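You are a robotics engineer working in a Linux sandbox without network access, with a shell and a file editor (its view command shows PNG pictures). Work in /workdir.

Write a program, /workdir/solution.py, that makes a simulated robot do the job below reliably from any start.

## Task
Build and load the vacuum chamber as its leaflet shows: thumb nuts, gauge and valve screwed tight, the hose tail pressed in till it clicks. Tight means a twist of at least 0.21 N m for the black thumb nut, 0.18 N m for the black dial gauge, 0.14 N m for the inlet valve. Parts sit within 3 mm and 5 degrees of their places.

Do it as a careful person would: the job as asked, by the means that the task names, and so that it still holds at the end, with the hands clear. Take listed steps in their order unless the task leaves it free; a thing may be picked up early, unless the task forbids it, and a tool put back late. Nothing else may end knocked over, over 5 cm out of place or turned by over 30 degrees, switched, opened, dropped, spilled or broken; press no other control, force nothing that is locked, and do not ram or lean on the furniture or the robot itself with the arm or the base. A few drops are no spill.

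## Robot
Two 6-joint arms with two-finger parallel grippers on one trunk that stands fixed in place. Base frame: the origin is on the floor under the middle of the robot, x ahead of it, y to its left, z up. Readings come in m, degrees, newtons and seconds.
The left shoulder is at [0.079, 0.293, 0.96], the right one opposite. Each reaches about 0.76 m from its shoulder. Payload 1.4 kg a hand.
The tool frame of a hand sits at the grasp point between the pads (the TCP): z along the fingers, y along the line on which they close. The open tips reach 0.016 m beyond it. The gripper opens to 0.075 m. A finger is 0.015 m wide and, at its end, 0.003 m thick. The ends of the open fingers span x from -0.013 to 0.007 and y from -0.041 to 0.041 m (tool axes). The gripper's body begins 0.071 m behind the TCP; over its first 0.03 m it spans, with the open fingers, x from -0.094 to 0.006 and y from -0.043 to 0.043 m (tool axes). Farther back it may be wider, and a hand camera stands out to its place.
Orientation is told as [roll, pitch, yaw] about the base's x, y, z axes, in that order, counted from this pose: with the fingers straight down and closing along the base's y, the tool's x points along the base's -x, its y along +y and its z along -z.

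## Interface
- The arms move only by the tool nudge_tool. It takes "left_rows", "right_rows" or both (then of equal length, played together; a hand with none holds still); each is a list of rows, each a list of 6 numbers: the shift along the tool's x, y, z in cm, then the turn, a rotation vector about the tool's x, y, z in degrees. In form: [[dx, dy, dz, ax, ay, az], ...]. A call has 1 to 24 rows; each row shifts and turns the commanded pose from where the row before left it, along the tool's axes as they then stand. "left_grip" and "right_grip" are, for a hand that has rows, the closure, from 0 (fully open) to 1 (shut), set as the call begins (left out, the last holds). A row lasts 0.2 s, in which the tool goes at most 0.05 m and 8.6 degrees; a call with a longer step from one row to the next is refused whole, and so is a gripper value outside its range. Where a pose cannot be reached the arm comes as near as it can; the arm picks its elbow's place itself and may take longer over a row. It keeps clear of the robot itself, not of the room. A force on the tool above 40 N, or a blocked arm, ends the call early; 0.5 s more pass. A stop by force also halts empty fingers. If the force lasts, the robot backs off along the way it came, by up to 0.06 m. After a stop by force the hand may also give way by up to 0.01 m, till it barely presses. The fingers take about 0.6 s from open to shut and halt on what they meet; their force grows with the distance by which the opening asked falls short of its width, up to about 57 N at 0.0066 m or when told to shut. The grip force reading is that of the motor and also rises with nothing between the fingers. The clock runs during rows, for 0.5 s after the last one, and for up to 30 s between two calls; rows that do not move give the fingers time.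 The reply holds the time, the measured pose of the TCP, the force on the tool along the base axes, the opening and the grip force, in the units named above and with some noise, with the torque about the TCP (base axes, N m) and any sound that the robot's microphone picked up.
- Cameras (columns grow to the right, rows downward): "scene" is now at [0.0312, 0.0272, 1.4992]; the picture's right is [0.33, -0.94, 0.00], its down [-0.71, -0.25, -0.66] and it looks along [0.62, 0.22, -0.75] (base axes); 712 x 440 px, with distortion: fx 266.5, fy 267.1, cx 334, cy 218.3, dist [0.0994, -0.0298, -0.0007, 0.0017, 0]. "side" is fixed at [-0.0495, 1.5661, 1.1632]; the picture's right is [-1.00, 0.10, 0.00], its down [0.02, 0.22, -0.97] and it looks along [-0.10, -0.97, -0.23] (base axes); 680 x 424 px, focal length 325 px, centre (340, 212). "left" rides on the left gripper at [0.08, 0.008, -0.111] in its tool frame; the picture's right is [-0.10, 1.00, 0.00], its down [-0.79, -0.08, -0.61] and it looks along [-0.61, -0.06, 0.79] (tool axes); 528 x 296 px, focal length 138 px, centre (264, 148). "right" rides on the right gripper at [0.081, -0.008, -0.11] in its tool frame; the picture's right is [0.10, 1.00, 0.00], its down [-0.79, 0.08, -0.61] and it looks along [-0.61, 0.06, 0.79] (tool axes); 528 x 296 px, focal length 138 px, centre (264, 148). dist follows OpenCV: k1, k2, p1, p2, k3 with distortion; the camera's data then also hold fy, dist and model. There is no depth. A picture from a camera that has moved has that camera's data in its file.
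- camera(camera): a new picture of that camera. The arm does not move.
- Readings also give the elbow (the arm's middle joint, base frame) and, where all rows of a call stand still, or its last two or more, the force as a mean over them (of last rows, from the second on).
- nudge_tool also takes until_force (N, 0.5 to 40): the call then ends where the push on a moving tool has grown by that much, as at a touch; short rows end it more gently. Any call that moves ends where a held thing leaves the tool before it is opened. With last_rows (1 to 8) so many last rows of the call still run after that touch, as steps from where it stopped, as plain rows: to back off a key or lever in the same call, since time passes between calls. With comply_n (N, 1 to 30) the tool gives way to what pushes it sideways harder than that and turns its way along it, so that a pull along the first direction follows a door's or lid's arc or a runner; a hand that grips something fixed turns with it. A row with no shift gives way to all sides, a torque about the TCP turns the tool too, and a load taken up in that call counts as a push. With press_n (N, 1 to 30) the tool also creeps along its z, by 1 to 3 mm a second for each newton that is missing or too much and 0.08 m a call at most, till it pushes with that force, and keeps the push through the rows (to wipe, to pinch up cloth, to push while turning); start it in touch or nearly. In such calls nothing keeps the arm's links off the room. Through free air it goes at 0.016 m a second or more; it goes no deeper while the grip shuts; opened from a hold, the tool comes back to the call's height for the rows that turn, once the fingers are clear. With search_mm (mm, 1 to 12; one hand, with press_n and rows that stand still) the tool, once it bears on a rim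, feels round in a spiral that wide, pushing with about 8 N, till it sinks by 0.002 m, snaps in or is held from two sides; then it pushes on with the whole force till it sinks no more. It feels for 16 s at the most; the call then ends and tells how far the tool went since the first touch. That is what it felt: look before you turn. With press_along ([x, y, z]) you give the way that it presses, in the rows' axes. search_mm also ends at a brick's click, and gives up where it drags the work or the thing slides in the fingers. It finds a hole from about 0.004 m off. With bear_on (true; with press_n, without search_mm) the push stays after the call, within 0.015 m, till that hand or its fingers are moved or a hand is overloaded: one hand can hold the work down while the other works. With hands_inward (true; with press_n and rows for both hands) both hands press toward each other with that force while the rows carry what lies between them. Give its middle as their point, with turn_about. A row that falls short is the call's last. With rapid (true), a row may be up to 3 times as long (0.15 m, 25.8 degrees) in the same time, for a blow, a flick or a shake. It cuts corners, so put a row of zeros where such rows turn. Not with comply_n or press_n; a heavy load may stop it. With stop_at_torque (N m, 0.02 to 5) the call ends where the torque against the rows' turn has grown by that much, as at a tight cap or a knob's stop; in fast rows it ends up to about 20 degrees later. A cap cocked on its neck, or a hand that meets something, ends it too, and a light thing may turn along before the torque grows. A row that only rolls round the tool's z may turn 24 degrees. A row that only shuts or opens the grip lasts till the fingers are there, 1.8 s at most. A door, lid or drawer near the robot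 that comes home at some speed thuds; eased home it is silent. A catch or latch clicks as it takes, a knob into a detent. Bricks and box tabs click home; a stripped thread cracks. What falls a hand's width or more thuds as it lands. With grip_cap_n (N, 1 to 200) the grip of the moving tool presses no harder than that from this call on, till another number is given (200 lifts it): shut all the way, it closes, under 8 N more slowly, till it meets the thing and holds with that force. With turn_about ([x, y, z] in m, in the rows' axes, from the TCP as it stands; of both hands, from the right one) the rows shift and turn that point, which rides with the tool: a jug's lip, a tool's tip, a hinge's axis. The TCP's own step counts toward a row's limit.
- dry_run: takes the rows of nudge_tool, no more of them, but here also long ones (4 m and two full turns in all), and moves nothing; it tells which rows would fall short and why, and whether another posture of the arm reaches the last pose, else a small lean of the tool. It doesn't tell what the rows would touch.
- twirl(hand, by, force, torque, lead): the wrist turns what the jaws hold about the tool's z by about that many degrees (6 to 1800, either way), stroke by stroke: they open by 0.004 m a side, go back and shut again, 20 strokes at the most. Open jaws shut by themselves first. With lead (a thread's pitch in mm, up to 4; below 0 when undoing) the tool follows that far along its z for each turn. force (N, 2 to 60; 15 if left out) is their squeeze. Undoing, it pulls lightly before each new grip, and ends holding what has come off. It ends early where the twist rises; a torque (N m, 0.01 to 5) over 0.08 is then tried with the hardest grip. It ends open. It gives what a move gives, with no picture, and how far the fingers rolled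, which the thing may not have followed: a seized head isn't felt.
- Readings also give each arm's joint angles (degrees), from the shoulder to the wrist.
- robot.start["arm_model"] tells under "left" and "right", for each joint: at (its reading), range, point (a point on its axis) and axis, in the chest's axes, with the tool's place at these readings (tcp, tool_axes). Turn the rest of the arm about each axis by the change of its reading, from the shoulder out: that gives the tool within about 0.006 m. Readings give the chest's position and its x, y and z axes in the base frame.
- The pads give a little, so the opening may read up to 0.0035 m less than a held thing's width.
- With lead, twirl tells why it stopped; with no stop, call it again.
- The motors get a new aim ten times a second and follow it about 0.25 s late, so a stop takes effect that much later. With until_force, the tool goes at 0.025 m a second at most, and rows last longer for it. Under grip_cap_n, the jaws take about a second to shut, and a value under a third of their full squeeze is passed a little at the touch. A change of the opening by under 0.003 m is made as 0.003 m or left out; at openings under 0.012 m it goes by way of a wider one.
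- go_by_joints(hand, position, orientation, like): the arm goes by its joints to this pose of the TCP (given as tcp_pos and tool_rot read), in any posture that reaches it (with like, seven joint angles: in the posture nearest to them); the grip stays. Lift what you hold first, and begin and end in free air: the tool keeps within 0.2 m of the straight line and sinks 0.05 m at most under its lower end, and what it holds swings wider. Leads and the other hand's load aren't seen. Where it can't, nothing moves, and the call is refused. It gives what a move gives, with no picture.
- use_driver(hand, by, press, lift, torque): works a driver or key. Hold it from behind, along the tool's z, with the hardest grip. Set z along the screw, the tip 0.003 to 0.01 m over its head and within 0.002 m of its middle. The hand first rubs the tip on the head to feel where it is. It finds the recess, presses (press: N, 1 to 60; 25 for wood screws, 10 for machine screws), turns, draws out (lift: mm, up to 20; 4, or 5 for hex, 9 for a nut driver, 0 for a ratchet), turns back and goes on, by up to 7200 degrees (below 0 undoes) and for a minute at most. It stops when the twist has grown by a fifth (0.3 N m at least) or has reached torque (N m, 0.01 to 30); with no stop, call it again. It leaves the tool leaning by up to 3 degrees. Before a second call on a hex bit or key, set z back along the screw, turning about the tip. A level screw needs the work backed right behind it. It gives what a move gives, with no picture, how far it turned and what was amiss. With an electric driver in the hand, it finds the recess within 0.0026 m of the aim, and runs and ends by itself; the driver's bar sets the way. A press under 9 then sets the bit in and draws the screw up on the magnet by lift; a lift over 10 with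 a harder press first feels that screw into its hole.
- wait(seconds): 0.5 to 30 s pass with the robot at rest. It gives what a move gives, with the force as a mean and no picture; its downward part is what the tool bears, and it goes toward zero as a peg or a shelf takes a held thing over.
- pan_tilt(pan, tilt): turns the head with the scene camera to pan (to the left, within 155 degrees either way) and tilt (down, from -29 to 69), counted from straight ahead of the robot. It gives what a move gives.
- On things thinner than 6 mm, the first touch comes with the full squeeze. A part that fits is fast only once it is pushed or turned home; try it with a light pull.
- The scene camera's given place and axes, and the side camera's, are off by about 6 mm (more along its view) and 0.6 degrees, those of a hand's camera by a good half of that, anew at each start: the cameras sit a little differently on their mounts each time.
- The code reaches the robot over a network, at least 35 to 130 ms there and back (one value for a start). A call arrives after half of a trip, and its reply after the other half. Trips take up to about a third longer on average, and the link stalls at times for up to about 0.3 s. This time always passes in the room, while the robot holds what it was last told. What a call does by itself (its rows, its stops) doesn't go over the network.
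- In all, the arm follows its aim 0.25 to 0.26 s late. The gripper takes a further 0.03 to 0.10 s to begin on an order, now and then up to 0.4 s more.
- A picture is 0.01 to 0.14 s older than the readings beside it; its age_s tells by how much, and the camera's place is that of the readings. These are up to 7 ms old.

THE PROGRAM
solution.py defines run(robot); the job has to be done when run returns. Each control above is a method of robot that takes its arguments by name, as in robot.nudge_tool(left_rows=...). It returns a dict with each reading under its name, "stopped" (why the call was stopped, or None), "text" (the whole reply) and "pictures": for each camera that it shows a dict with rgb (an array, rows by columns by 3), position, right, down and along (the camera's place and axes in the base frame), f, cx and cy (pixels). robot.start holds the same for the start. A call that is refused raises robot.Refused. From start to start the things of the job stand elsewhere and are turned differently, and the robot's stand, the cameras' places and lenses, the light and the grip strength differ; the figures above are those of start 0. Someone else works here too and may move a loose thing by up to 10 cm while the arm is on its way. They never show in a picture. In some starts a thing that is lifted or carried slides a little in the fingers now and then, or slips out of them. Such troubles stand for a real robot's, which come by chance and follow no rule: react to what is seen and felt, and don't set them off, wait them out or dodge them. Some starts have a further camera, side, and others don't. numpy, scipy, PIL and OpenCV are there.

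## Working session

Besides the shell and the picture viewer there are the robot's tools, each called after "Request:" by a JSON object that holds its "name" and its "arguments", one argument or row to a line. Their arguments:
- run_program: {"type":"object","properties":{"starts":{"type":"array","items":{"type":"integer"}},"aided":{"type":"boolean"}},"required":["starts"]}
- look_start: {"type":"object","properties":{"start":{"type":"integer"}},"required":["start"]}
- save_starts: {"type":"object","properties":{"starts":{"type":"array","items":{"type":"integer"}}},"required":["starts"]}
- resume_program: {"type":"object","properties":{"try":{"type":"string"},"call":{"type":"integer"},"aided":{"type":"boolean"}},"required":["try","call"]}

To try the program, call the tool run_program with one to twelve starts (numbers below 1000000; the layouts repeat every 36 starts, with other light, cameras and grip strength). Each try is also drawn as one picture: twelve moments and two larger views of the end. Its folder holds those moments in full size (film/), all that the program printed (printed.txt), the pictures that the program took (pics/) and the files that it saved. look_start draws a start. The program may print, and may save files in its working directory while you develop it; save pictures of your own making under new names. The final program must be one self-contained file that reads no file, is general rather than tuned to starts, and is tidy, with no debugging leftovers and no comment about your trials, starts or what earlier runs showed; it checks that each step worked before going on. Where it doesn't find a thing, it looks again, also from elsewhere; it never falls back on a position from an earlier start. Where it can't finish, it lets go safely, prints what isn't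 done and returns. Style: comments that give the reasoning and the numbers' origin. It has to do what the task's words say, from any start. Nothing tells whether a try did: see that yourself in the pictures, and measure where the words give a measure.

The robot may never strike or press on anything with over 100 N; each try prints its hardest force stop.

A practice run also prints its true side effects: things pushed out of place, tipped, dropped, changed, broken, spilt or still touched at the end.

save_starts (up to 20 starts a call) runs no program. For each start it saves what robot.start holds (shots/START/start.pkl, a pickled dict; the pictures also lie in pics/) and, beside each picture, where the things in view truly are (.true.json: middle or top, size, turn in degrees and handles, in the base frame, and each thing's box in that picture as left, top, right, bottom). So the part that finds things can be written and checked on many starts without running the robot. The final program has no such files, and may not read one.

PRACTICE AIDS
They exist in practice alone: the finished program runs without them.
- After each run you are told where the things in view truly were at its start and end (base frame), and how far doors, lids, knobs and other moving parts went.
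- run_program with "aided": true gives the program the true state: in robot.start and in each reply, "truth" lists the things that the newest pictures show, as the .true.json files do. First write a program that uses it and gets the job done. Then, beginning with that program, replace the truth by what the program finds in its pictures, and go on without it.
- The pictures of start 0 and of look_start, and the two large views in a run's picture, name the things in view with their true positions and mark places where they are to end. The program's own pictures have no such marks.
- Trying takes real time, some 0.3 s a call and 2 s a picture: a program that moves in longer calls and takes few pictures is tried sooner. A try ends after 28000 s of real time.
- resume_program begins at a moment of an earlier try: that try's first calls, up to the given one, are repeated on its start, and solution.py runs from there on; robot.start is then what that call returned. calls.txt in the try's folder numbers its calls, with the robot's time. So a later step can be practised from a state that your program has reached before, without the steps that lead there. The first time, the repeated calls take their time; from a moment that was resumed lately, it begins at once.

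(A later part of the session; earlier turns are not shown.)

```bash
cd /workdir && cat src/h_planning.py src/i_cell.py src/j_grips.py
```

```text
# ---------------------------------------------------------------------------
# Keeping clear. An arm is a cloud of balls (x, y, z, radius); the robot itself keeps
# clear only of its own body.
# ---------------------------------------------------------------------------

def finger_balls():
    """One finger with its pad at y = 0: a wedge, narrow at the tip. Rows: z, back edge's x, thickness."""
    balls = []
    for z, back, thick in ((14, -6, 3), (10.5, -9.5, 3.4), (6, -13.5, 4), (0, -19, 4.8), (-8, -26, 6), (-17, -34, 9),
                           (-28, -45, 14), (-42, -60, 20), (-57, -94, 26)):
        r = thick / 2
        count = int((FINGER_FRONT - back - thick) / max(1.7 * r, 4)) + 2
        balls += [(x, r, z, r) for x in np.linspace(back + r, FINGER_FRONT - r, count)]
    return np.array(balls)


FINGER_BALLS = finger_balls()


def hand_balls(sign, opening):
    fingers = FINGER_BALLS + [0, opening / MM / 2, 0, 0]
    plate = [(x, y, -80, 14) for x in np.linspace(-82, -6, 5) for y in (-31, -10.5, 10.5, 31)]
    motor = [(-44, 0, z, 31) for z in (-110, -135, -160, -185)] + [(-82, 0, -102, 14)]
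    camera = [(x, sign * x / 10, -120, 7) for x in range(-10, 75, 10)] + [(87, 8.5 * sign, -119, 17)]
    return np.vstack([fingers, fingers * [1, -1, 1, 1], plate, motor, camera]) * MM


def arm_balls(arm, q, opening):
    """Middles (..., n, 3) and radii for joint angles q: the links, the hand, then what it holds."""
    T, points, axes = arm.chain.frames(q)
    hand = hand_balls(arm.chain.sign, opening)
    if arm.held:
        hand = np.vstack([hand, np.insert(apply(arm.in_hand, arm.held.corners), 3, 0, axis=1)])
    shoulder, elbow, knuckle, wrist = (points[..., k, :] for k in (1, 2, 3, 4))
    out = arm.chain.sign * axes[..., 4, :]
    links = [wrist + 0.06 * out, knuckle + 0.04 * out] + [
        a + share * (b - a) for a, b in ((knuckle, elbow), (elbow, shoulder)) for share in (0, 0.2, 0.4, 0.6)]
    middles = np.concatenate([np.stack(links, -2),
                              hand[:, :3] @ np.swapaxes(T[..., :3, :3], -1, -2) + T[..., None, :3, 3]], -2)
    return middles, np.r_[np.full(len(links), 0.045), hand[:, 3]]


LINK_BALLS = 10
TRUNK = [box((-100, 172), (-440, 440), (770, 880)), Round(50, (865, 1600))]  # with the margin that the robot keeps


class Space:
    """What one arm has to keep clear of: the table, the trunk, the things, and the other arm in some postures."""

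    def __init__(self, arm, things, other=None, postures=None):
        self.arm, self.things, self.other = arm, list(things) + [Thing("trunk", np.eye(4), TRUNK)], None
        if other:
            middles, radii = arm_balls(other, np.array([other.q] if postures is None else postures), other.opening)
            kept = (radii > 4 * MM) | (np.arange(len(radii)) % 4 == 0)
            self.other = middles[:, kept].reshape(-1, 3), np.tile(radii[kept], len(middles))

    def gaps(self, q, opening, far=0.03):
        """Each ball's gap to the nearest obstacle, up to `far`."""
        middles, radii = arm_balls(self.arm, q, opening)
        points, radii = middles.reshape(-1, 3), np.broadcast_to(radii, middles.shape[:-1]).ravel()
        gap = np.minimum(points[:, 2] - TABLE - radii, far)
        for thing in self.things:
            reach = apply(thing.T, thing.corners)
            near = np.all((points > reach.min(0) - (far + radii)[:, None])
                          & (points < reach.max(0) + (far + radii)[:, None]), 1)
            if near.any():
                gap[near] = np.minimum(gap[near], thing.distance(points[near], far + radii[near]) - radii[near])
        if self.other:
            near = (((radii > 4 * MM) | (np.arange(len(radii)) % middles.shape[-2] % 4 == 0))
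                    & np.all((points > self.other[0].min(0) - 0.15) & (points < self.other[0].max(0) + 0.15), 1))
            # The robot's own guard bends a move that brings the arms within a few centimetres.
            between = (cdist(points[near], self.other[0]) - self.other[1]).min(1) - radii[near] - 0.025
            gap[near] = np.minimum(gap[near], between)
        return gap.reshape(middles.shape[:-1])

    def clearance(self, q, opening):
        return self.gaps(q, opening).min(-1)

    def crowding(self, q, opening):
        """0 with room all round; grows as the links, the fingertips or the rest of the hand come near things."""
        hand = hand_balls(self.arm.chain.sign, opening)
        back = np.r_[np.full(LINK_BALLS, 0.3), norm(hand[:, [0, 2]] - [0, 0.015])]
        gaps = self.gaps(q, opening)[..., :len(back)]
        share = np.clip(gaps / np.minimum(2 * MM + 0.11 * back, 0.025), 0.01, 1)
        return sum(1 / share[..., (back >= low) & (back < high)].min(-1) - 1
                   for low, high in ((0, 0.02), (0.02, 0.06), (0.06, 0.29), (0.29, 1)))

    def leg(self, a, b):
        count = int(np.abs((b - a) * [0.6, 0.6, 0.5, 0.3, 0.2, 0.15]).sum() / 0.015) + 2
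        return np.linspace(a, b, count)

    def route(self, start, goal, opening, margin):
        """Joint angles from start to goal with `margin` all round; near its ends, with what these have."""
        ends = self.chain_points(np.array([start, goal]))
        at_ends = self.gaps(np.array([start, goal]), opening) - 1.5 * MM

        def clear(a, b):
            path = self.leg(a, b)
            gone = norm(self.chain_points(path)[:, None] - ends).max(-1)
            wanted = np.minimum((at_ends + 0.15 * gone[..., None]).min(1), margin)
            return np.all(self.gaps(path, opening) >= wanted)

        def taut(corners):
            for _ in range(24):  # cut corners, so that a load is carried no higher than it has to be
                k, (back, on) = random.integers(1, len(corners) - 1), random.uniform(0.15, 1, 2)
                cut = [corners[k] + share * (corners[k + way] - corners[k]) for way, share in ((-1, back), (1, on))]
                if clear(*cut):
                    corners[k:k + 1] = cut
            return np.vstack([self.leg(a, b) for a, b in zip(corners, corners[1:])])

        if clear(start, goal):
            return self.leg(start, goal)
        random = np.random.default_rng(0)
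        trees = [[start]], [[goal]]
        for attempt in range(240):
            tree, other = trees[attempt % 2], trees[1 - attempt % 2]
            branch = tree[0] if attempt < 40 else tree[random.integers(len(tree))]
            via = self.higher(branch[-1], other[0][0], random)
            if via is not None and clear(branch[-1], via):
                tree.append(branch + [via])
                for far_branch in sorted(other, key=lambda b: len(b) + norm(b[-1] - via))[:4]:
                    if clear(via, far_branch[-1]):
                        return taut((tree[-1] + far_branch[::-1])[::1 - 2 * (attempt % 2)])
        return None

    def chain_points(self, q):
        T = self.arm.chain.tool(q)
        return np.stack([T[..., :3, 3], T[..., :3, :3] @ np.array([0.087, 0, -0.119]) + T[..., :3, 3]], -2)

    def higher(self, q, toward, random):
        """A random posture above q; the hand tips outward where it has to, to get that high."""
        chain = self.arm.chain
        if random.random() < 0.4:
            q = q + random.uniform(0, 0.6) * (toward - q) + random.normal(0, 8 * DEG, 6)
        T = chain.tool(q)
        out = unit((T[:3, 3] - chain.root) * [1, 1, 0])
        by = random.uniform(0.03, 0.2) * (EZ + np.r_[random.normal(0, 0.25, 2), 0] * (random.random() < 0.5))
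        by -= random.uniform(0, 0.12) * out * (random.random() < 0.3)
        for tip in np.arange(0, 50, 10) * DEG:
            via = chain.solve(pose(turn(tip * np.cross(out, EZ)) @ T[:3, :3], T[:3, 3] + by))
            if self.arm.room(via) > 2 * DEG:
                return via
        return None


# ---------------------------------------------------------------------------
# The robot at its table: looking, getting about, and keeping track of the things.
# ---------------------------------------------------------------------------

# Places for the left hand's camera, mirrored for the right: TCP, then heading, lean and roll in degrees.
# They differ in every joint, so that each joint's offset shows, and stay 7 cm over the rods.
SURVEY = [((0.30, 0.42, 0.99), 5, 10, 0), ((0.47, 0.44, 0.98), -20, 30, 15), ((0.50, 0.22, 0.98), -25, 28, -20),
          ((0.36, 0.22, 0.98), -55, 20, -35), ((0.33, 0.13, 0.99), 10, 20, 25), ((0.45, 0.05, 0.99), -35, 42, 0),
          ((0.27, 0.26, 0.97), -30, 5, 10)]
PARKED = ((0.24, 0.56, 1.06), 55, 25, 0)  # out of the head camera's way
WORKSPACE = (0.15, -0.45), (0.92, 0.72)
HEAD_TURNS = [(4, 55), (22, 50), (-16, 50)]  # pan and tilt; the first shows the whole workspace
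COUNTS = {"nut": 3}


class Cell:
    def __init__(self, robot):
        self.link = Link(robot)
        self.arms = [Arm(self.link, side) for side in ("left", "right")]
        self.things, self.gains, self.head_error, self.random = [], {}, np.eye(4), np.random.default_rng(0)
        self.front = self.left_end = None  # the table's edges

    def all(self, kind):
        return [thing for thing in self.things if thing.kind == kind]

    def one(self, kind):
        return self.all(kind)[0]

    def other(self, arm):
        return self.arms[arm is self.arms[0]]

    def standing(self, but=()):
        return [t for t in self.things if t not in but and all(t is not arm.held for arm in self.arms)]

    # ----- getting about

    def posture(self, arm, place):
        at, *angles = place
        heading, lean, roll = np.array(angles) * DEG * [arm.chain.sign, 1, arm.chain.sign]
        return arm.chain.solve(pose(hand_axes(heading, lean, roll), np.array(at) * [1, arm.chain.sign, 1]))

    def go(self, arm, q, pace=0.03, may_park=True):
        """Go round the things with a wide margin; failing that, with the other arm parked, or with a narrow one."""
        arm.realign()
        for margin in (0.018, 0.018, 0.008) if may_park else (0.018, 0.008):
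            path = Space(arm, self.standing(), self.other(arm)).route(arm.q, q, arm.opening, margin)
            if path is not None:
                return arm.follow(arm.timed(path, pace))
            note("  no way", arm.side, margin)  #dev
            if may_park:
                self.park(self.other(arm))
        raise Failed(f"no clear way for the {arm.side} arm")

    def park(self, arm):
        q = self.posture(arm, PARKED)
        if norm(q - arm.q) > 10 * DEG:
            self.go(arm, q, 0.035, False)

    def make_room(self, arm, postures):
        """Park the other arm if it stands near these postures."""
        other = self.other(arm)
        if Space(other, [], arm, postures).clearance(other.q, other.opening) < 0.012:
            self.park(other)

    # ----- looking

    def look(self, arm=None):
        """A picture from a hand's camera, or else from the head's."""
        if arm:
            view = arm.look()
        else:
            view = View(self.link.call("camera", camera="scene")["pictures"]["scene"])
            view.T = view.T @ self.head_error
        view.balance(self.gains.get(arm.side if arm else "scene", np.ones(3)))
        view.hands = [(hand_solids(a.opening, a.chain.sign), a.tool) for a in self.arms if a is not arm]
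        return view

    def look_over(self, turn_number=0):
        for arm in self.arms:
            if not arm.held:
                self.park(arm)
        pan, tilt = HEAD_TURNS[turn_number]
        self.link.call("pan_tilt", pan=pan, tilt=tilt)
        return self.look()

    def lookouts(self):
        """Ever new pictures of the table: from the head, then from the hands."""
        for turn_number in range(len(HEAD_TURNS)):
            yield self.look_over(turn_number)
        for arm in self.arms:
            if not arm.held:
                for place in SURVEY[1:6:2]:
                    self.go(arm, self.posture(arm, place), 0.035)
                    yield self.look(arm)

    def locate(self, thing):
        """Find a part that has been moved or has fallen."""
        known = [t for t in self.standing([thing]) if t.solids]
        for view in self.lookouts():
            for fit in search([view], thing.kind, *WORKSPACE, known):
                note("  located", thing.kind, fmt(fit.T), fit.match)  #dev
                thing.T = fit.T
                return
        raise Failed(f"the {thing.kind} is not to be found")

    def hiding(self, *but):
        """The things that may stand between a camera and a part."""
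        for arm in self.arms:
            if arm.held:
                arm.held.T = arm.part
        return [(t.solids, t.T) for t in self.things if t not in but and t.solids
                and any(norm(t.T[:2, 3] - b.T[:2, 3]) < 0.2 for b in but)]

    def fit(self, views, thing, spread, T=None, reaches=(4, 3, 2, 1.5, 1.5), start=None):
        return Fit(views, thing.solids, thing.T if T is None else T, spread, self.hiding(thing), reaches, start)

    def sight(self, view, thing, T, doubt, rise):
        """The best fit of a resting part that may lie up to `doubt` beside T, and `rise` mm over or under it."""
        starts, outline = [T], Outline(view, thing.solids, T, self.hiding(thing))
        if len(outline.at) > 5:
            starts.insert(0, shifted(T, outline.best_slide(T, doubt)[0]))
        spread = level_spread(T, (5, 5, rise, 0.4, 0.4, 5))
        return max((self.fit([view], thing, spread, T, (3, 3, 2, 1.5, 1.5)) for T in starts), key=lambda fit: fit.match)

    def set_pose(self, thing, T):
        """Take over a part's place and yaw, for it and all that is built on it or lies on it."""
        change = flat(*T[:2, 3], 0, yaw_of(T @ inverse(thing.T))) @ inverse(flat(*thing.T[:2, 3]))
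        for other in self.things:
            if other is thing or {"base": other.fitted, "tray": other.on_tray}.get(thing.kind):
                other.T = change @ other.T

    def anchored(self, view, main):
        """Correct a view's pose so that it shows the base or the tray as known; returns the correction."""
        anchors = [main] + [t for t in self.things if (t.on_tray if main.kind == "tray" else t.fitted and t.kind == "lid")]
        solids = [solid.moved(inverse(main.T) @ t.T) for t in anchors for solid in t.solids]
        start, others, fits = inverse(view.arm.corrections.get(main.kind, np.eye(4))) @ main.T, self.hiding(*anchors), []
        spread = (3, 3, 3, 0.5, 0.5, 0.5) if main.kind == "base" else (5, 5, 2, 0.4, 0.4, 1.5)
        for reaches in ((5, 4, 3, 2, 1.5, 1.5), (3, 2, 1.5, 1.5)):
            fits.append(Fit([view], solids, main.T, spread, others, reaches, start))
            start = pose(main.T[:3, :3], fits[0].T[:3, 3])  # the shiny rods can hold a fit at a wrong turn
        fit = max(fits, key=lambda fit: fit.match)
        correction = view.arm.corrections[main.kind] = main.T @ inverse(fit.T) if fit.match > 0.3 else np.eye(4)
        note("    anchor", view.arm.side, (fit.T[:3, 3] - main.T[:3, 3]) * 1000, turn_vector(fit.T @ inverse(main.T)) / DEG, fit.match, fit.seen)  #dev
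        if fit.match < 0.25 and fit.seen > 0.3:
            raise Failed(f"the {main.kind} is not where it was")
        view.T = correction @ view.T
        return correction

    def watch(self, arm, points, camera, postures=None):
        """Put a hand's camera where it sees these points well, across the line of sight of another camera,
        and clear of the other arm in its postures. Tells whether it got there."""
        worker, middle, count = self.other(arm), points.mean(0), 6000
        around_z, up, far, aside, lean, roll = self.random.uniform(
            [-180 * DEG, 10 * DEG, 0.10, -60 * DEG, 20 * DEG, -25 * DEG],
            [180 * DEG, 50 * DEG, 0.32, 60 * DEG, 85 * DEG, 25 * DEG], (count, 6)).T
        poses = np.tile(np.eye(4), (count, 1, 1))
        poses[:, :3, :3] = about(2, around_z + np.pi + aside) @ about(1, -lean) @ about(2, roll) @ FINGERS_DOWN
        poses[:, :3, 3] = (middle + far[:, None] * (about(2, around_z) @ about(1, -up))[..., 0]
                           - poses[:, :3, :3] @ arm.mount[:3, 3])
        q = np.vstack([arm.q, arm.chain.solve(poses)])
        stay = np.arange(len(q)) == 0
        able = arm.room(q) > 3 * DEG
        q, stay = q[able], stay[able]
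        cameras = arm.chain.tool(q) @ arm.mount
        seen = (points - cameras[:, None, :3, 3]) @ cameras[:, :3, :3]
        slopes = seen[..., :2] / np.maximum(seen[..., 2:], 0.01)
        # The picture spans slopes of 1.9 by 1.07; its own fingers fill the half with y over 0.
        inside = (np.abs(slopes[..., 0]) < 1.7) & (slopes[..., 1] > -0.98) & (slopes[..., 1] < -0.08)
        sight, other_sight = (unit(middle - T[..., :3, 3]) for T in (cameras, camera))
        merit = inside.mean(1) ** 2 * norm(np.cross(sight, other_sight)) / (norm(seen.mean(1)) + 0.05) * (1 + 0.3 * stay)
        some = np.argsort(-merit)[:500]
        some = some[Space(arm, self.standing(), worker, postures).clearance(q[some], arm.opening) > 0.015][:80]
        tool = worker.tool if postures is None else worker.chain.tool(postures[0])
        hiding = [(hand_solids(worker.opening, worker.chain.sign), tool)] + [
            (t.solids, t.T) for t in self.standing() if t.kind in ("base", "lid", "gauge", "valve", "blank", "sinker")
            and norm(t.T[:2, 3] - middle[:2]) < 0.25]
        for k in some:
            merit[k] *= unhidden(points, cameras[k, :3, 3], hiding).mean()
        for k in sorted(some, key=lambda k: -merit[k])[:5]:
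            try:
                note("  watch", merit[k], stay[k], (cameras[k, :3, 3] - middle) * 1000)  #dev
                if not stay[k]:
                    self.go(arm, q[k], may_park=False)
                return bool(merit[k] > 0.3)
            except Failed:
                continue
        return False

    # ----- the first look round

    def survey(self):
        # Until the things are found, all up to the rods' height counts as taken.
        self.things = [Thing("unknown", np.eye(4), [box((170, 900), (-900, 900), (700, 915))])]
        views = [self.look_over()]
        for arm in self.arms:
            for place in SURVEY:
                self.go(arm, self.posture(arm, place), 0.035)
                views.append(self.look(arm))
            self.park(arm)
        for arm in (None, *self.arms):
            own = [view for view in views if view.arm is arm]
            gains = wood_gains(own, grid(np.arange(0.36, 0.66, 0.01), np.arange(-0.1, 0.5, 0.01), TABLE))
            self.gains[arm.side if arm else "scene"] = gains
            for view in own:
                view.balance(gains)
        calibration = Calibration(self.arms, views)
        self.head_error = calibration.head_error
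        self.find_parts(views)
        level = [thing for thing in self.things if thing.kind not in ("tube", "tray")]
        calibration.level(level, [TABLE + PAINT[thing.kind][0] * MM for thing in level])
        self.head_error = calibration.head_error
        for thing in self.things:
            T = flat(*thing.T[:2, 3], TABLE + PAINT[thing.kind][0] * MM, yaw_of(thing.T))
            thing.T = Fit(nearest_views(views, T), thing.solids, T, (6, 6, 0.3, 0.05, 0.05, 3), self.hiding(thing),
                          reaches=(5, 4, 3, 2, 1.5, 1.5)).T
        tray, gasket = self.one("tray"), self.one("black gasket")
        self.things += [*tray_parts(tray), Thing("battens", flat(*gasket.T[:2, 3], TABLE)), Thing("clutter", tray.T)]
        self.front, self.left_end = table_edges(views[0])
        self.survey_views = views  #dev

    def find_parts(self, views):
        found = []
        for kind in PAINT:
            count = COUNTS.get(kind, 1)
            known = found + [part for tray in found if tray.kind == "tray" for part in tray_parts(tray)]
            fits = search(views, kind, *WORKSPACE, known, count)
            for turn_number in range(1, len(HEAD_TURNS)):
                if len(fits) < count:
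                    fits = search([self.look_over(turn_number)] + views[1:], kind, *WORKSPACE, known, count)
            for view in views[1:]:
                if len(fits) < count:
                    fits += search([view] + [v for v in views if v is not view], kind, *WORKSPACE,
                                   known + [Thing(kind, fit.T) for fit in fits], count - len(fits))
            if len(fits) < count:
                raise Failed(f"the {kind} was not found")
            found += [Thing(kind, fit.T) for fit in fits]
        self.things = found


# ---------------------------------------------------------------------------
# Grips. The fingers always close level; the hand may lean about that line, which
# lengthens its reach. About 20 degrees suits the slant of the fingertips best.
# ---------------------------------------------------------------------------

PAD = np.array([(x, 0, z) for z in np.arange(-15, 16.1, 0.5) for x in np.arange(-9, 6.1, 0.5)
                if x > -6 - 1.1 * (16 - z)]) * MM
LEANS = np.array([0, 6, 12, 18, 24, 30, 36, 42, 47, 52]) * DEG
BOTH_WAYS = (0, 180)

# kind: [(where on the part, directions of closing, width there, height of the fingertips and of the
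#         top of the faces they grip, how much worse this grip is than the best)], in mm and degrees
PINCHES = {
    "base": [(45 * np.array([np.cos(a * DEG), np.sin(a * DEG)]), (a, a + 180), 2.6, 14.5, 25.6, 0)
             for a in range(0, 360, 10)],
    "black gasket": [((54.2, 0), BOTH_WAYS, 11.3, tip, 4, cost) for tip, cost in ((-1.5, 0), (0.9, 3))],
    "red gasket": [((53.3, 0), BOTH_WAYS, 13, 2, 10, 0)],
    "tube": [((51.4, 0), BOTH_WAYS, 5.2, 88, 110, 0)],
    "cradle": [((x, 0), (90,), 30, 10, 20, (x / 20) ** 2) for x in (-31, -20, 0, 20, 31)] + [
        ((x, 0), (0,), 2.4, 15.5, 20, 5) for x in (-36.3, 36.3)],
    "blank": [((0, 0), (0,), 20, 58, 80, 0), ((0, 0), (0,), 20, 66, 80, 1)],
    "sinker": [((0, 0), (90,), 30, 3, 12, 0)] + [((0, 0), range(0, 180, 15), 13, 14, 24, 1)],
    "lid": [(at, range(30, 360, 60), 26, 8, 16, 0) for at in PORTS.values()],
    "washer": [((0, 0), (0,), 22, -3.5, 2, 0), ((0, 0), (0,), 22, 0.9, 2.9, 8)],
    "nut": [((0, 0), (0,), 30, 3, 15, 0)],
    "ring": [((0, 0), (0,), 20, -1.5, 3, 0), ((0, 0), (0,), 20, 0.9, 3.9, 8)],
    "valve": [((0, 0), range(0, 360, 20), 19, 31.5, 43.7, 0)],
    "gauge": [((0, 0), (90, 270), 22, 40, 62, 0)],
    "tail": [((0, 0), (0,), 8, 10.5, 30, 0)],
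}
SIDE_ROOM, SEAT_ROOM = 8 * MM, 4 * MM  # between each open finger and the part: to take it, and to let it go


class Grip:
    """The tool's pose T in a part's axes, with the pads' touching part centred on `at`."""

    def __init__(self, at, across, lean, width, tip, top, cost=0.0):
        R = hand_axes(across - np.pi / 2, lean)
        pad = PAD @ R.T
        height = tip * MM - pad[:, 2].min()
        touching = pad[pad[:, 2] + height < top * MM].mean(0)
        self.T = pose(R, np.r_[np.array(at) * MM - touching[:2], height])
        self.lean, self.width, self.tip = lean, width * MM, tip * MM
        self.cost, self.rough = cost + abs(lean - 20 * DEG) / (30 * DEG), False


def grips_for(kind):
    return [Grip(at, across * DEG, lean, *rest) for at, directions, *rest in PINCHES[kind]
            for across in directions for lean in LEANS]


def upright_ways(arm, poses, rise):
    """Joint angles (..., 5, 6) along the straight way up from tool poses."""
    poses = np.repeat(poses[..., None, :, :], 5, -3)
    poses[..., 2, 3] += rise * np.array([0, 0.2, 0.45, 0.7, 1])
    return arm.chain.solve(poses)


def way_costs(space, poses, rise, opening):
    """How poor each tool pose is, with the way up from it: inf if it is unreachable or in something."""
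    q = upright_ways(space.arm, poses, rise)
    room = space.arm.room(q).min(-1)
    costs = np.full(room.shape, np.inf)
    able = np.argwhere(room > 1.5 * DEG)
    for first in range(0, len(able), 100):
        some = tuple(able[first:first + 100].T)
        crowding = space.crowding(q[some], opening).max(-1)
        # The wrist's sideways joint is best near its middle: there its small steps move the tip level.
        sideways = (q[some][:, 0, 4] - 90 * DEG) / (35 * DEG)
        costs[some] = np.where(crowding < 12, crowding + 8 * DEG / room[some] + sideways ** 2, np.inf)
    return costs


def overhangs(things):
    """The room under the fitted lid: a hand can't come down into it."""
    rim = SHAPES["lid"][0][0].corners / MM
    return [Thing("overhang", t.T, [Prism(rim, (-130, 0))]) for t in things if t.kind == "lid" and t.fitted]


class Plan:
    """Which arm takes a part with which grip, and the part's turn about its own axis at each end."""

    def __init__(self, cost, arm=None, grip=None, yaws=None):
        self.cost, self.arm, self.grip, self.yaws = cost, arm, grip, yaws


def best_plan(arms, thing, ends, grips=None):
    """`ends` are (part's pose, the turns allowed there, rise, room beside the fingers, things around)."""
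    grips = grips or grips_for(thing.kind)
    best = Plan(np.inf)
    for arm, width in itertools.product(arms, {grip.width for grip in grips}):
        some = [grip for grip in grips if grip.width == width]
        costs, chosen = np.array([grip.cost for grip in some]), []
        for T, yaws, rise, side_room, things in ends:
            live = costs < best.cost
            poses = np.array([T @ flat(yaw=yaw) for yaw in yaws]) @ np.array([grip.T for grip in some])[:, None]
            each = np.full(poses.shape[:2], np.inf)
            each[live] = way_costs(Space(arm, things + overhangs(things)), poses[live], rise, width + 2 * side_room)
            costs, chosen = costs + each.min(1), chosen + [np.asarray(yaws)[each.argmin(1)]]
        if costs.min() < best.cost:
            best = Plan(costs.min(), arm, some[costs.argmin()], [yaws[costs.argmin()] for yaws in chosen])
    return best
```

```bash
cd /workdir && cat src/k_handling.py
```

```text
# ---------------------------------------------------------------------------
# Handling: taking a part, bringing it over its place under both hands' cameras, setting it in.
# ---------------------------------------------------------------------------

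SQUEEZE = {"ring": 8, "washer": 40, "cradle": 20, "black gasket": 20, "red gasket": 20, "blank": 25, "nut": 40,
           "sinker": 35, "gauge": 35, "valve": 35, "tube": 45}  # N; the rest take the full grip
FULL_SQUEEZE = 200
LIFT, HOVER = 26 * MM, 13 * MM
HIDDEN = ("washer", "ring", "nut")  # from the side, a finger covers these
NO_OFFSET = np.zeros(6)


def nearest_turn(T, like, symmetry):
    """T turned about its own axis, as its symmetry allows, to lie as near as it can to `like`."""
    angle = yaw_of(inverse(T) @ like)
    return T @ flat(yaw=angle - (wrapped(angle, 2 * np.pi / symmetry) if symmetry else 0))


def pushing(*forces):
    return [np.r_[force, 0, 0, 0] for force in forces]


class Seat:
    """Where a part goes: `at` in the target's axes. Heights over that, in mm: `entry`, where it first meets
    what guides it; `rise`, from where it comes straight down; `drop`, where it is let go. It has `play` to
    each side, and its yaw matters as much as it moves a point at `lever`."""

    def __init__(self, target, at, entry, rise, play, lever=0, drop=0):
        self.target, self.expected, self.at = target, target.T, pose(at=np.array(at) * MM)
        self.entry, self.rise, self.play, self.lever, self.drop = np.array([entry, rise, play, lever, drop]) * MM
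        self.eyes = []  # the hands whose cameras see it

    @property
    def place(self):
        return self.target.T @ self.at

    def facing(self, T, arm):
        """T turned as near to the held part as the seat allows."""
        return nearest_turn(T, arm.part, arm.held.symmetry if self.lever else 0)


class Handling(Cell):
    # ----- taking

    def on_table(self, thing, T=None):
        """The end of a plan at which a part lies now, or would lie at T."""
        there = thing if T is None else Thing(thing.kind, T)
        return there.T, [0.0] if there.toppled else there.yaws(), LIFT, SIDE_ROOM, self.standing([thing]) + [there]

    def find_again(self, thing, arm, doubt=8 * MM, seen=None):
        """Look at a part from nearby; returns its pose as this arm reads it, which was `seen` last time."""
        view, correction = self.look(arm), np.eye(4)
        if thing.on_tray or thing.fitted:  # a small part's own outline tells its distance poorly
            correction, seen = self.anchored(view, self.one("tray" if thing.on_tray else "base")), None
        T = thing.T if seen is None else seen
        fit = self.sight(view, thing, T, doubt, 0.1 if thing.on_tray else 1.2)
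        note("  sight", thing.kind, (fit.T[:3, 3] - thing.T[:3, 3]) * 1000, yaw_of(fit.T @ inverse(thing.T)) / DEG, fit.match, fit.seen)  #dev
        if fit.seen > 0.2:  # else it is hidden from here, and the grip will tell
            if fit.match < 0.35 * thing.plainness:
                raise Failed(f"the {thing.kind} is not where it was")
            self.set_pose(thing, fit.T)
            T = fit.T
        T = inverse(correction) @ T
        return turned(pose(thing.T[:3, :3], T[:3, 3]), yaw_of(T @ inverse(thing.T)) * EZ)

    def reach_for(self, plan, thing, rise=LIFT, side_room=SIDE_ROOM):
        """Bring the open fingers round a part; returns its pose in the tool's axes."""
        arm, held_at, tcp = plan.arm, flat(yaw=plan.yaws[0]) @ plan.grip.T, np.eye(4)
        way = upright_ways(arm, thing.T @ held_at, rise)
        self.make_room(arm, way)
        arm.set_opening(plan.grip.width + 2 * side_room)
        self.go(arm, way[-1])
        T = self.find_again(thing, arm, (25 if thing.kind in PAINT else 10) * MM)
        arm.move(arm.hover(tcp, T @ held_at, 10 * MM, aside=3.5 * MM), 0.01)
        T = self.find_again(thing, arm, seen=T)
        goal = T @ held_at
        arm.trim(tcp, goal, 0.8 * MM)
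        if 0 < plan.grip.tip < 1 * MM:  # a thin part on a bare top: the fingertips have to rest on that
            arm.swing_to(tcp[:3, 3], goal[2, 3] + 3 * MM)
            arm.dip(tcp[:3, 3], goal[2, 3] - 5 * MM)
            goal[2, 3] = arm.tool[2, 3] + plan.grip.tip
        else:
            arm.swing_to(tcp[:3, 3], goal[2, 3])
        note("  at grasp", (arm.tool[:3, 3] - goal[:3, 3]) * 1000, turn_vector(arm.tool @ inverse(goal)) / DEG)  #dev
        if norm(arm.tool[:3, 3] - goal[:3, 3]) > 6 * MM:
            raise Failed(f"the fingers do not get round the {thing.kind}")
        return inverse(arm.tool) @ goal @ inverse(plan.grip.T)

    def close_on(self, arm, thing, grip):
        arm.grip(0, grip_cap_n=SQUEEZE.get(thing.kind, FULL_SQUEEZE))
        note("  opening", arm.opening * 1000, arm.reading("finger_force"))  #dev
        # The pads give by up to 3.5 mm; a curved wall reads 2 mm thicker than it is.
        if not max(grip.width - 4 * MM, 1 * MM) < arm.opening < grip.width + 4 * MM:
            raise Failed(f"the fingers closed to {arm.opening / MM:.1f} mm on the {thing.kind}")

    def take(self, plan, thing):
        arm, grip, in_hand = plan.arm, plan.grip, self.reach_for(plan, thing)
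        self.close_on(arm, thing, grip)
        in_hand[1, 3] -= apply(in_hand, grip.T[:3, 3])[1]  # the closing fingers centre the part between them
        arm.held, arm.in_hand, arm.as_taken, arm.grasp = thing, in_hand, in_hand, grip
        thing.on_tray = thing.fitted = False
        arm.rise(LIFT)
        self.check_hold(arm, [self.look(arm)], 0.03)

    def check_hold(self, arm, views, margin, correction=np.eye(4)):
        """See how the part sits in the fingers; a change has to match better by `margin`.

        Between the pads a part can only slide, and swing about the line of grip.
        """
        thing, tool = arm.held, correction @ arm.tool
        if not arm.holds:
            raise Failed(f"the {thing.kind} has left the fingers")
        line, scale = tool[:3, 1], np.repeat([MM, DEG], 3)
        pads = flat(*apply(tool, 10 * MM * EZ), np.arctan2(-line[0], line[1]))  # level, with y along that line
        own = inverse(tool @ arm.as_taken) @ pads
        to_part = np.kron(np.eye(2), own[:3, :3])
        to_part[:3, 3:] = np.cross(own[:3, 3], own[:3, :3].T).T
        spread = np.diag([2, 1.5, 2, 3, 5, 3] if arm.grasp.rough else [2, 0.7, 2, 0.7, 5, 0.7])
        if thing.kind in HIDDEN:  # so small an outline tells little of its distance and its swing
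            sight = unit(apply(inverse(pads), views[0].T[:3, 3]) * [1, 0, 1])
            spread[:3, :3] -= 1.7 * np.outer(sight, sight)
            spread[4, 4] = 5 if thing.kind == "nut" else 1.2
        steps, spread = spread[np.ix_([0, 2, 4], [0, 2, 4])] * [1, 1, 0.5], to_part * scale @ spread

        def best(slips, prior=None):
            starts = [pads @ nudged(scale * [x, 0, z, 0, swing, 0]) @ inverse(pads) @ tool @ arm.in_hand
                      for x, z, swing in slips]
            return max((self.fit(views, thing, spread @ spread.T, start if prior is None else prior,
                                 (3, 2, 1.5, 1.5), start) for start in starts), key=lambda fit: fit.match)

        fit = best([(0, 0, 0), *steps, *-steps], tool @ arm.as_taken)
        if fit.match < 0.45:
            far = best(itertools.product([0], (0, -5, -10), (-24, -16, -8, 0, 8, 16, 24)))
            if far.match > fit.match + 0.12:
                fit, arm.as_taken = far, inverse(tool) @ far.T
                note("    SLID")  #dev
        kept = self.fit(views, thing, [0.01] * 6, tool @ arm.in_hand, (1.5,))
        change = inverse(pads) @ fit.T @ inverse(tool @ arm.in_hand) @ pads  #dev
        note("    held", change[:3, 3] * 1000, turn_vector(change) / DEG, fit.match, kept.match, fit.seen, arm.opening * 1000)  #dev
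        if max(fit.match, kept.match) < 0.2 * thing.plainness and fit.seen > 0.4:
            raise Failed(f"the {thing.kind} is not seen in the fingers")
        margin = 0.3 if thing.kind == "washer" else margin  # what lies behind it easily passes for its thin edge
        if fit.match > max(kept.match + margin, 0.3 * thing.plainness):
            arm.in_hand = inverse(tool) @ fit.T

    # ----- lining up

    def in_seat(self, thing, seat):
        """The end of a plan at which a part is let go in its seat."""
        yaws = thing.yaws() if seat.lever else np.arange(0, 360, 10) * DEG
        return lifted(seat.place, seat.drop), yaws, seat.rise - seat.drop, SEAT_ROOM, self.standing([thing])

    def carry(self, arm, seat):
        """Bring the held part over its seat, turned as suits the way it now sits in the fingers."""
        thing, actual = arm.held, copy.copy(arm.grasp)
        actual.T, actual.cost = inverse(arm.in_hand), -20
        plan = best_plan([arm], thing, [self.in_seat(thing, seat)], [actual, arm.grasp])
        if not plan.arm:
            raise Failed(f"the {thing.kind} can't be set in with this grip")
        mouth = lifted(seat.place @ flat(yaw=plan.yaws[0]), seat.entry)
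        way = upright_ways(arm, mouth @ inverse(arm.in_hand), seat.rise - seat.entry)
        self.make_room(arm, way)
        self.go(arm, way[-1], 0.02)
        foot = apply(mouth, thing.corners[::max(len(thing.corners) // 12, 1)] * [1, 1, 0.3])
        other, camera = self.other(arm), arm.chain.tool(way[0]) @ arm.mount
        seat.eyes = [arm, other] if thing.kind not in HIDDEN and self.watch(other, foot, camera, way) else [arm]
        arm.move(arm.hover(arm.in_hand, self.sight_seat(arm, seat, [arm]), HOVER), 0.006)
        checkpoint(self, "over " + thing.kind)  #dev

    def sight_seat(self, arm, seat, eyes):
        """See how the held part and its seat lie; returns the seat's mouth as the arm reads it."""
        views, target, base = [self.look(hand) for hand in eyes], seat.target, self.one("base")
        correction = [self.anchored(view, base) for view in views][0]
        if target is not base:
            others = self.hiding(target, *[t for t in (base, self.one("lid")) if target.kind in ("rod", "port")])
            spread = np.array([1, 1, 0.5, 0.3, 0.3, 1]) * len(views) / 2
            fit = Fit(views, target.solids, seat.expected, spread, others, (2.5, 2, 1.5, 1.5))
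            note("    target", (fit.T[:3, 3] - seat.expected[:3, 3]) * 1000, fit.match, fit.seen)  #dev
            target.T = fit.T if fit.match > 0.3 and fit.seen > 0.6 else target.T
        # Against the steel lid a single picture is faint: it has to speak clearly for a change.
        self.check_hold(arm, views, 0.15 if len(views) == 1 else 0, correction)
        return seat.facing(inverse(correction) @ lifted(seat.place, seat.entry), arm)

    def line_up(self, arm, seat, offset=NO_OFFSET, within=0.3 * MM):
        """Bring the held part to a few millimetres over its seat's mouth, shifted and turned by `offset`."""
        for _ in range(5):
            mouth = self.sight_seat(arm, seat, seat.eyes)
            goal = shifted(turned(mouth, offset[3:]), offset[:3])
            miss, above = arm.landing_miss(arm.in_hand, goal), arm.part[2, 3] - goal[2, 3]
            askew = tilt_of(inverse(goal) @ arm.landing(arm.in_hand, goal))
            note("    miss", miss[:2] * 1000, miss[2] / DEG, "askew", askew / DEG, "above", above * 1000)  #dev
            if norm(miss[:2]) > 6 * MM or abs(miss[2]) > 3 * DEG or askew > 2.5 * DEG or above < 0.5 * MM:
                arm.move(arm.hover(arm.in_hand, goal, HOVER), 0.005)
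            elif above < 8 * MM and norm(miss * [1, 1, seat.lever]) < 3 * MM:
                break
            arm.trim(arm.in_hand, goal, 0.8 * MM, seat.lever)
            arm.swing_to(arm.in_hand[:3, 3], goal[2, 3] + 5 * MM)
        arm.trim(arm.in_hand, goal, max(within, seat.play / 3), seat.lever)
        return mouth

    # ----- setting in and letting go

    def peck_in(self, arm, seat, pecks=9):
        """Sink the part into the mouth, and return that. While it lands on the rim, try where the hole most likely is.

        The hole is sought among guesses (x, y, z, yaw). The cameras place it to about 0.5 mm, now and then to 1.2;
        a single camera is less sure along its line of sight, and there the rim's height tells how far off it was.
        """
        depth, scale, count = min(7 * MM, seat.entry - seat.drop), np.array([1, 1, seat.lever]), 900
        sight = unit(arm.part[:3, 3] - (arm.tool @ arm.mount)[:3, 3]) * (2.0 if len(seat.eyes) == 1 else 0.5)
        guesses = (self.random.normal(size=(count, 4)) * self.random.choice([0.5, 0.5, 1.2], (count, 1))
                   + np.outer(self.random.normal(size=count), np.r_[sight, 0])) * MM / arm.held.plainness
        holes, rims, offset = guesses[:, [0, 1, 3]] * [1, 1, 0.6 * (seat.lever > 0)], [], NO_OFFSET
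        odds, near = np.ones(count), np.exp(-cdist(holes, holes, "sqeuclidean") / (2 * seat.play ** 2))
        for _ in range(pecks):
            mouth = self.line_up(arm, seat, offset)
            point, at = arm.in_hand[:3, 3], -arm.landing_miss(arm.in_hand, mouth) * scale
            rim = np.median(rims) if rims else 0.3 * MM
            for beyond in (5 * MM, depth + 2 * MM, depth + 6 * MM):
                arm.dip(point, mouth[2, 3] - beyond)
                under = mouth[2, 3] - arm.part[2, 3]
                if under > 0.65 * depth or -(0.8 if rims else 2) * MM < under - rim < 1 * MM:
                    break
            note("    under", under * 1000, "at", at * 1000, (arm.part - mouth)[:2, 3] * 1000)  #dev
            if under > 0.65 * depth:
                return mouth
            rims.append(under)
            odds *= 1 - 0.8 * np.exp(-(norm(holes - at) / seat.play) ** 4)
            # The wrist and the pads give by about 0.3 mm under a peck.
            level = np.exp(-0.5 * ((np.median(rims[:3]) - 0.3 * MM + guesses[:, 2]) / (0.6 * MM)) ** 2) + 0.01
            x, y, yaw = holes[np.argmax(near @ (odds * level))] / np.maximum(scale, 1e-6)
            offset = np.array([x, y, 0, 0, 0, yaw])
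            arm.swing_to(point, mouth[2, 3] - min(under, 0) + 4.5 * MM)
        return None

    def hook_on(self, arm, seat, back):
        """Thread a washer or a nut on its rod, from `back` mm short of it, and return the seat's mouth.

        Tipped, it lets the edge of the rod's end reach into its hole even if it is 2 mm off. Drawing the hole's
        wall against the rod then centres it, and there it is levelled.
        """
        space, point = Space(arm, self.standing()), arm.in_hand[:3, 3]

        def ease(tip):  # drawn away from the robot, it slides more readily
            q = arm.chain.solve(turned(lifted(arm.part, -HOVER), tip) @ inverse(arm.in_hand))
            return min(arm.room(q) / DEG, 8) - 2 * np.nan_to_num(space.crowding(q, arm.opening)) - 5 * tip @ arm.tool[:3, 1]

        tip = max((way * 17 * DEG * unit(arm.tool[:3, 1] * [1, 1, 0]) for way in (1, -1)), key=ease)
        ahead = unit(np.cross(EZ, tip))  # the side that is raised
        arm.move(shifted(turned(arm.part, tip), -back * MM * ahead) @ inverse(arm.in_hand), 0.015)
        mouth = self.line_up(arm, seat, np.r_[-back * MM * ahead, tip], 0.7 * MM)
        arm.dip(point, mouth[2, 3] - 4 * MM)
        if arm.part[2, 3] > mouth[2, 3] + 1.5 * MM:
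            arm.dip(point, mouth[2, 3] - 5 * MM)
        def tell(label):  #dev
            d = (arm.part - mouth)[:3, 3] * 1000  #dev
            note("    hook", label, np.array([d @ ahead, d @ unit(tip), d[2]]), "tip", tip @ arm.tool[:3, 1] / DEG, arm.reading("contact_force"))  #dev
        tell("touch")  #dev
        touch, force = arm.part[:3, 3], -2 * EZ
        for pull in (2.5, 4, 6):
            last, force = force, pull * ahead - 2 * EZ
            arm.move(shifted(arm.tool, 3 * MM * ahead - MM * EZ), 0.001, push=pushing(last, force), at=point)
            tell(f"swept{pull}")  #dev
            gone = arm.part[:3, 3] - touch
            if gone @ ahead > 11 * MM:
                return None
            if gone[2] < -2.5 * MM:
                break
        level = pose(mouth[:3, :3], arm.part[:3, 3] - 3 * MM * EZ)
        arm.move(level @ inverse(arm.in_hand), 0.012, push=pushing(force, 2.5 * (ahead - EZ), -2 * EZ), at=point)
        tell("level")  #dev
        return mouth if touch[2] - arm.part[2, 3] > 3.5 * MM else None

    def lower(self, arm, seat, mouth):
        """Go on down from the mouth, harder while the part sticks; tells whether it got there."""
        goal, point = lifted(mouth, seat.drop - seat.entry), arm.in_hand[:3, 3]
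        for force in (1 if seat.drop else 2, 3, 5):
            arm.move(goal @ inverse(arm.in_hand), 0.003, push=pushing(0 * EZ, -force * EZ), at=point)
            short = arm.part[:3, 3] - goal[:3, 3]
            note("    down", short * 1000, turn_vector(arm.part @ inverse(goal)) / DEG)  #dev
            if short[2] < 2.5 * MM:
                break
        return short[2] < 2.5 * MM and norm(short[:2]) < seat.play + 4.5 * MM

    def set_in(self, arm, seat):
        if seat.drop >= seat.entry:  # the fingers can't follow it in, but it has play enough to fall into place
            mouth = self.line_up(arm, seat)
            return arm.swing_to(arm.in_hand[:3, 3], mouth[2, 3])
        over = arm.tool
        for back in (4, 7.5, 1, 5.5, None) if seat.target.kind == "rod" else [None]:
            mouth = self.hook_on(arm, seat, back) if back else self.peck_in(arm, seat)
            if mouth is not None and self.lower(arm, seat, mouth):
                return None
            arm.rise(over[2, 3] - arm.tool[2, 3])
            arm.move(over)
        raise Failed(f"the {arm.held.kind} does not go into its seat")

    def let_go(self, arm, T, rise, side_room):
        thing, width = arm.held, arm.grasp.width
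        arm.rest()
        arm.grip(width + 2 * side_room)
        thing.T, arm.held = T, None
        arm.rise(rise)

    def sits(self, thing, eyes):
        """Whether a part that was built in is seen in its place."""
        views = [self.look(hand) for hand in eyes]
        for view in views:
            self.anchored(view, self.one("base"))
        fit = max((self.fit(views, thing, (1, 1, 1.5, 1.5, 1.5, 3), reaches=(3, 2, 1.5, 1.5), start=lifted(thing.T, by * MM))
                   for by in (0, 2)), key=lambda fit: fit.match)
        note("  SITS", thing.kind, (fit.T - thing.T)[:3, 3] * 1000, turn_vector(fit.T @ inverse(thing.T)) / DEG, fit.match, fit.seen)  #dev
        return fit.match > 0.45 * thing.plainness and norm((fit.T - thing.T)[:3, 3]) < 4.5 * MM
```

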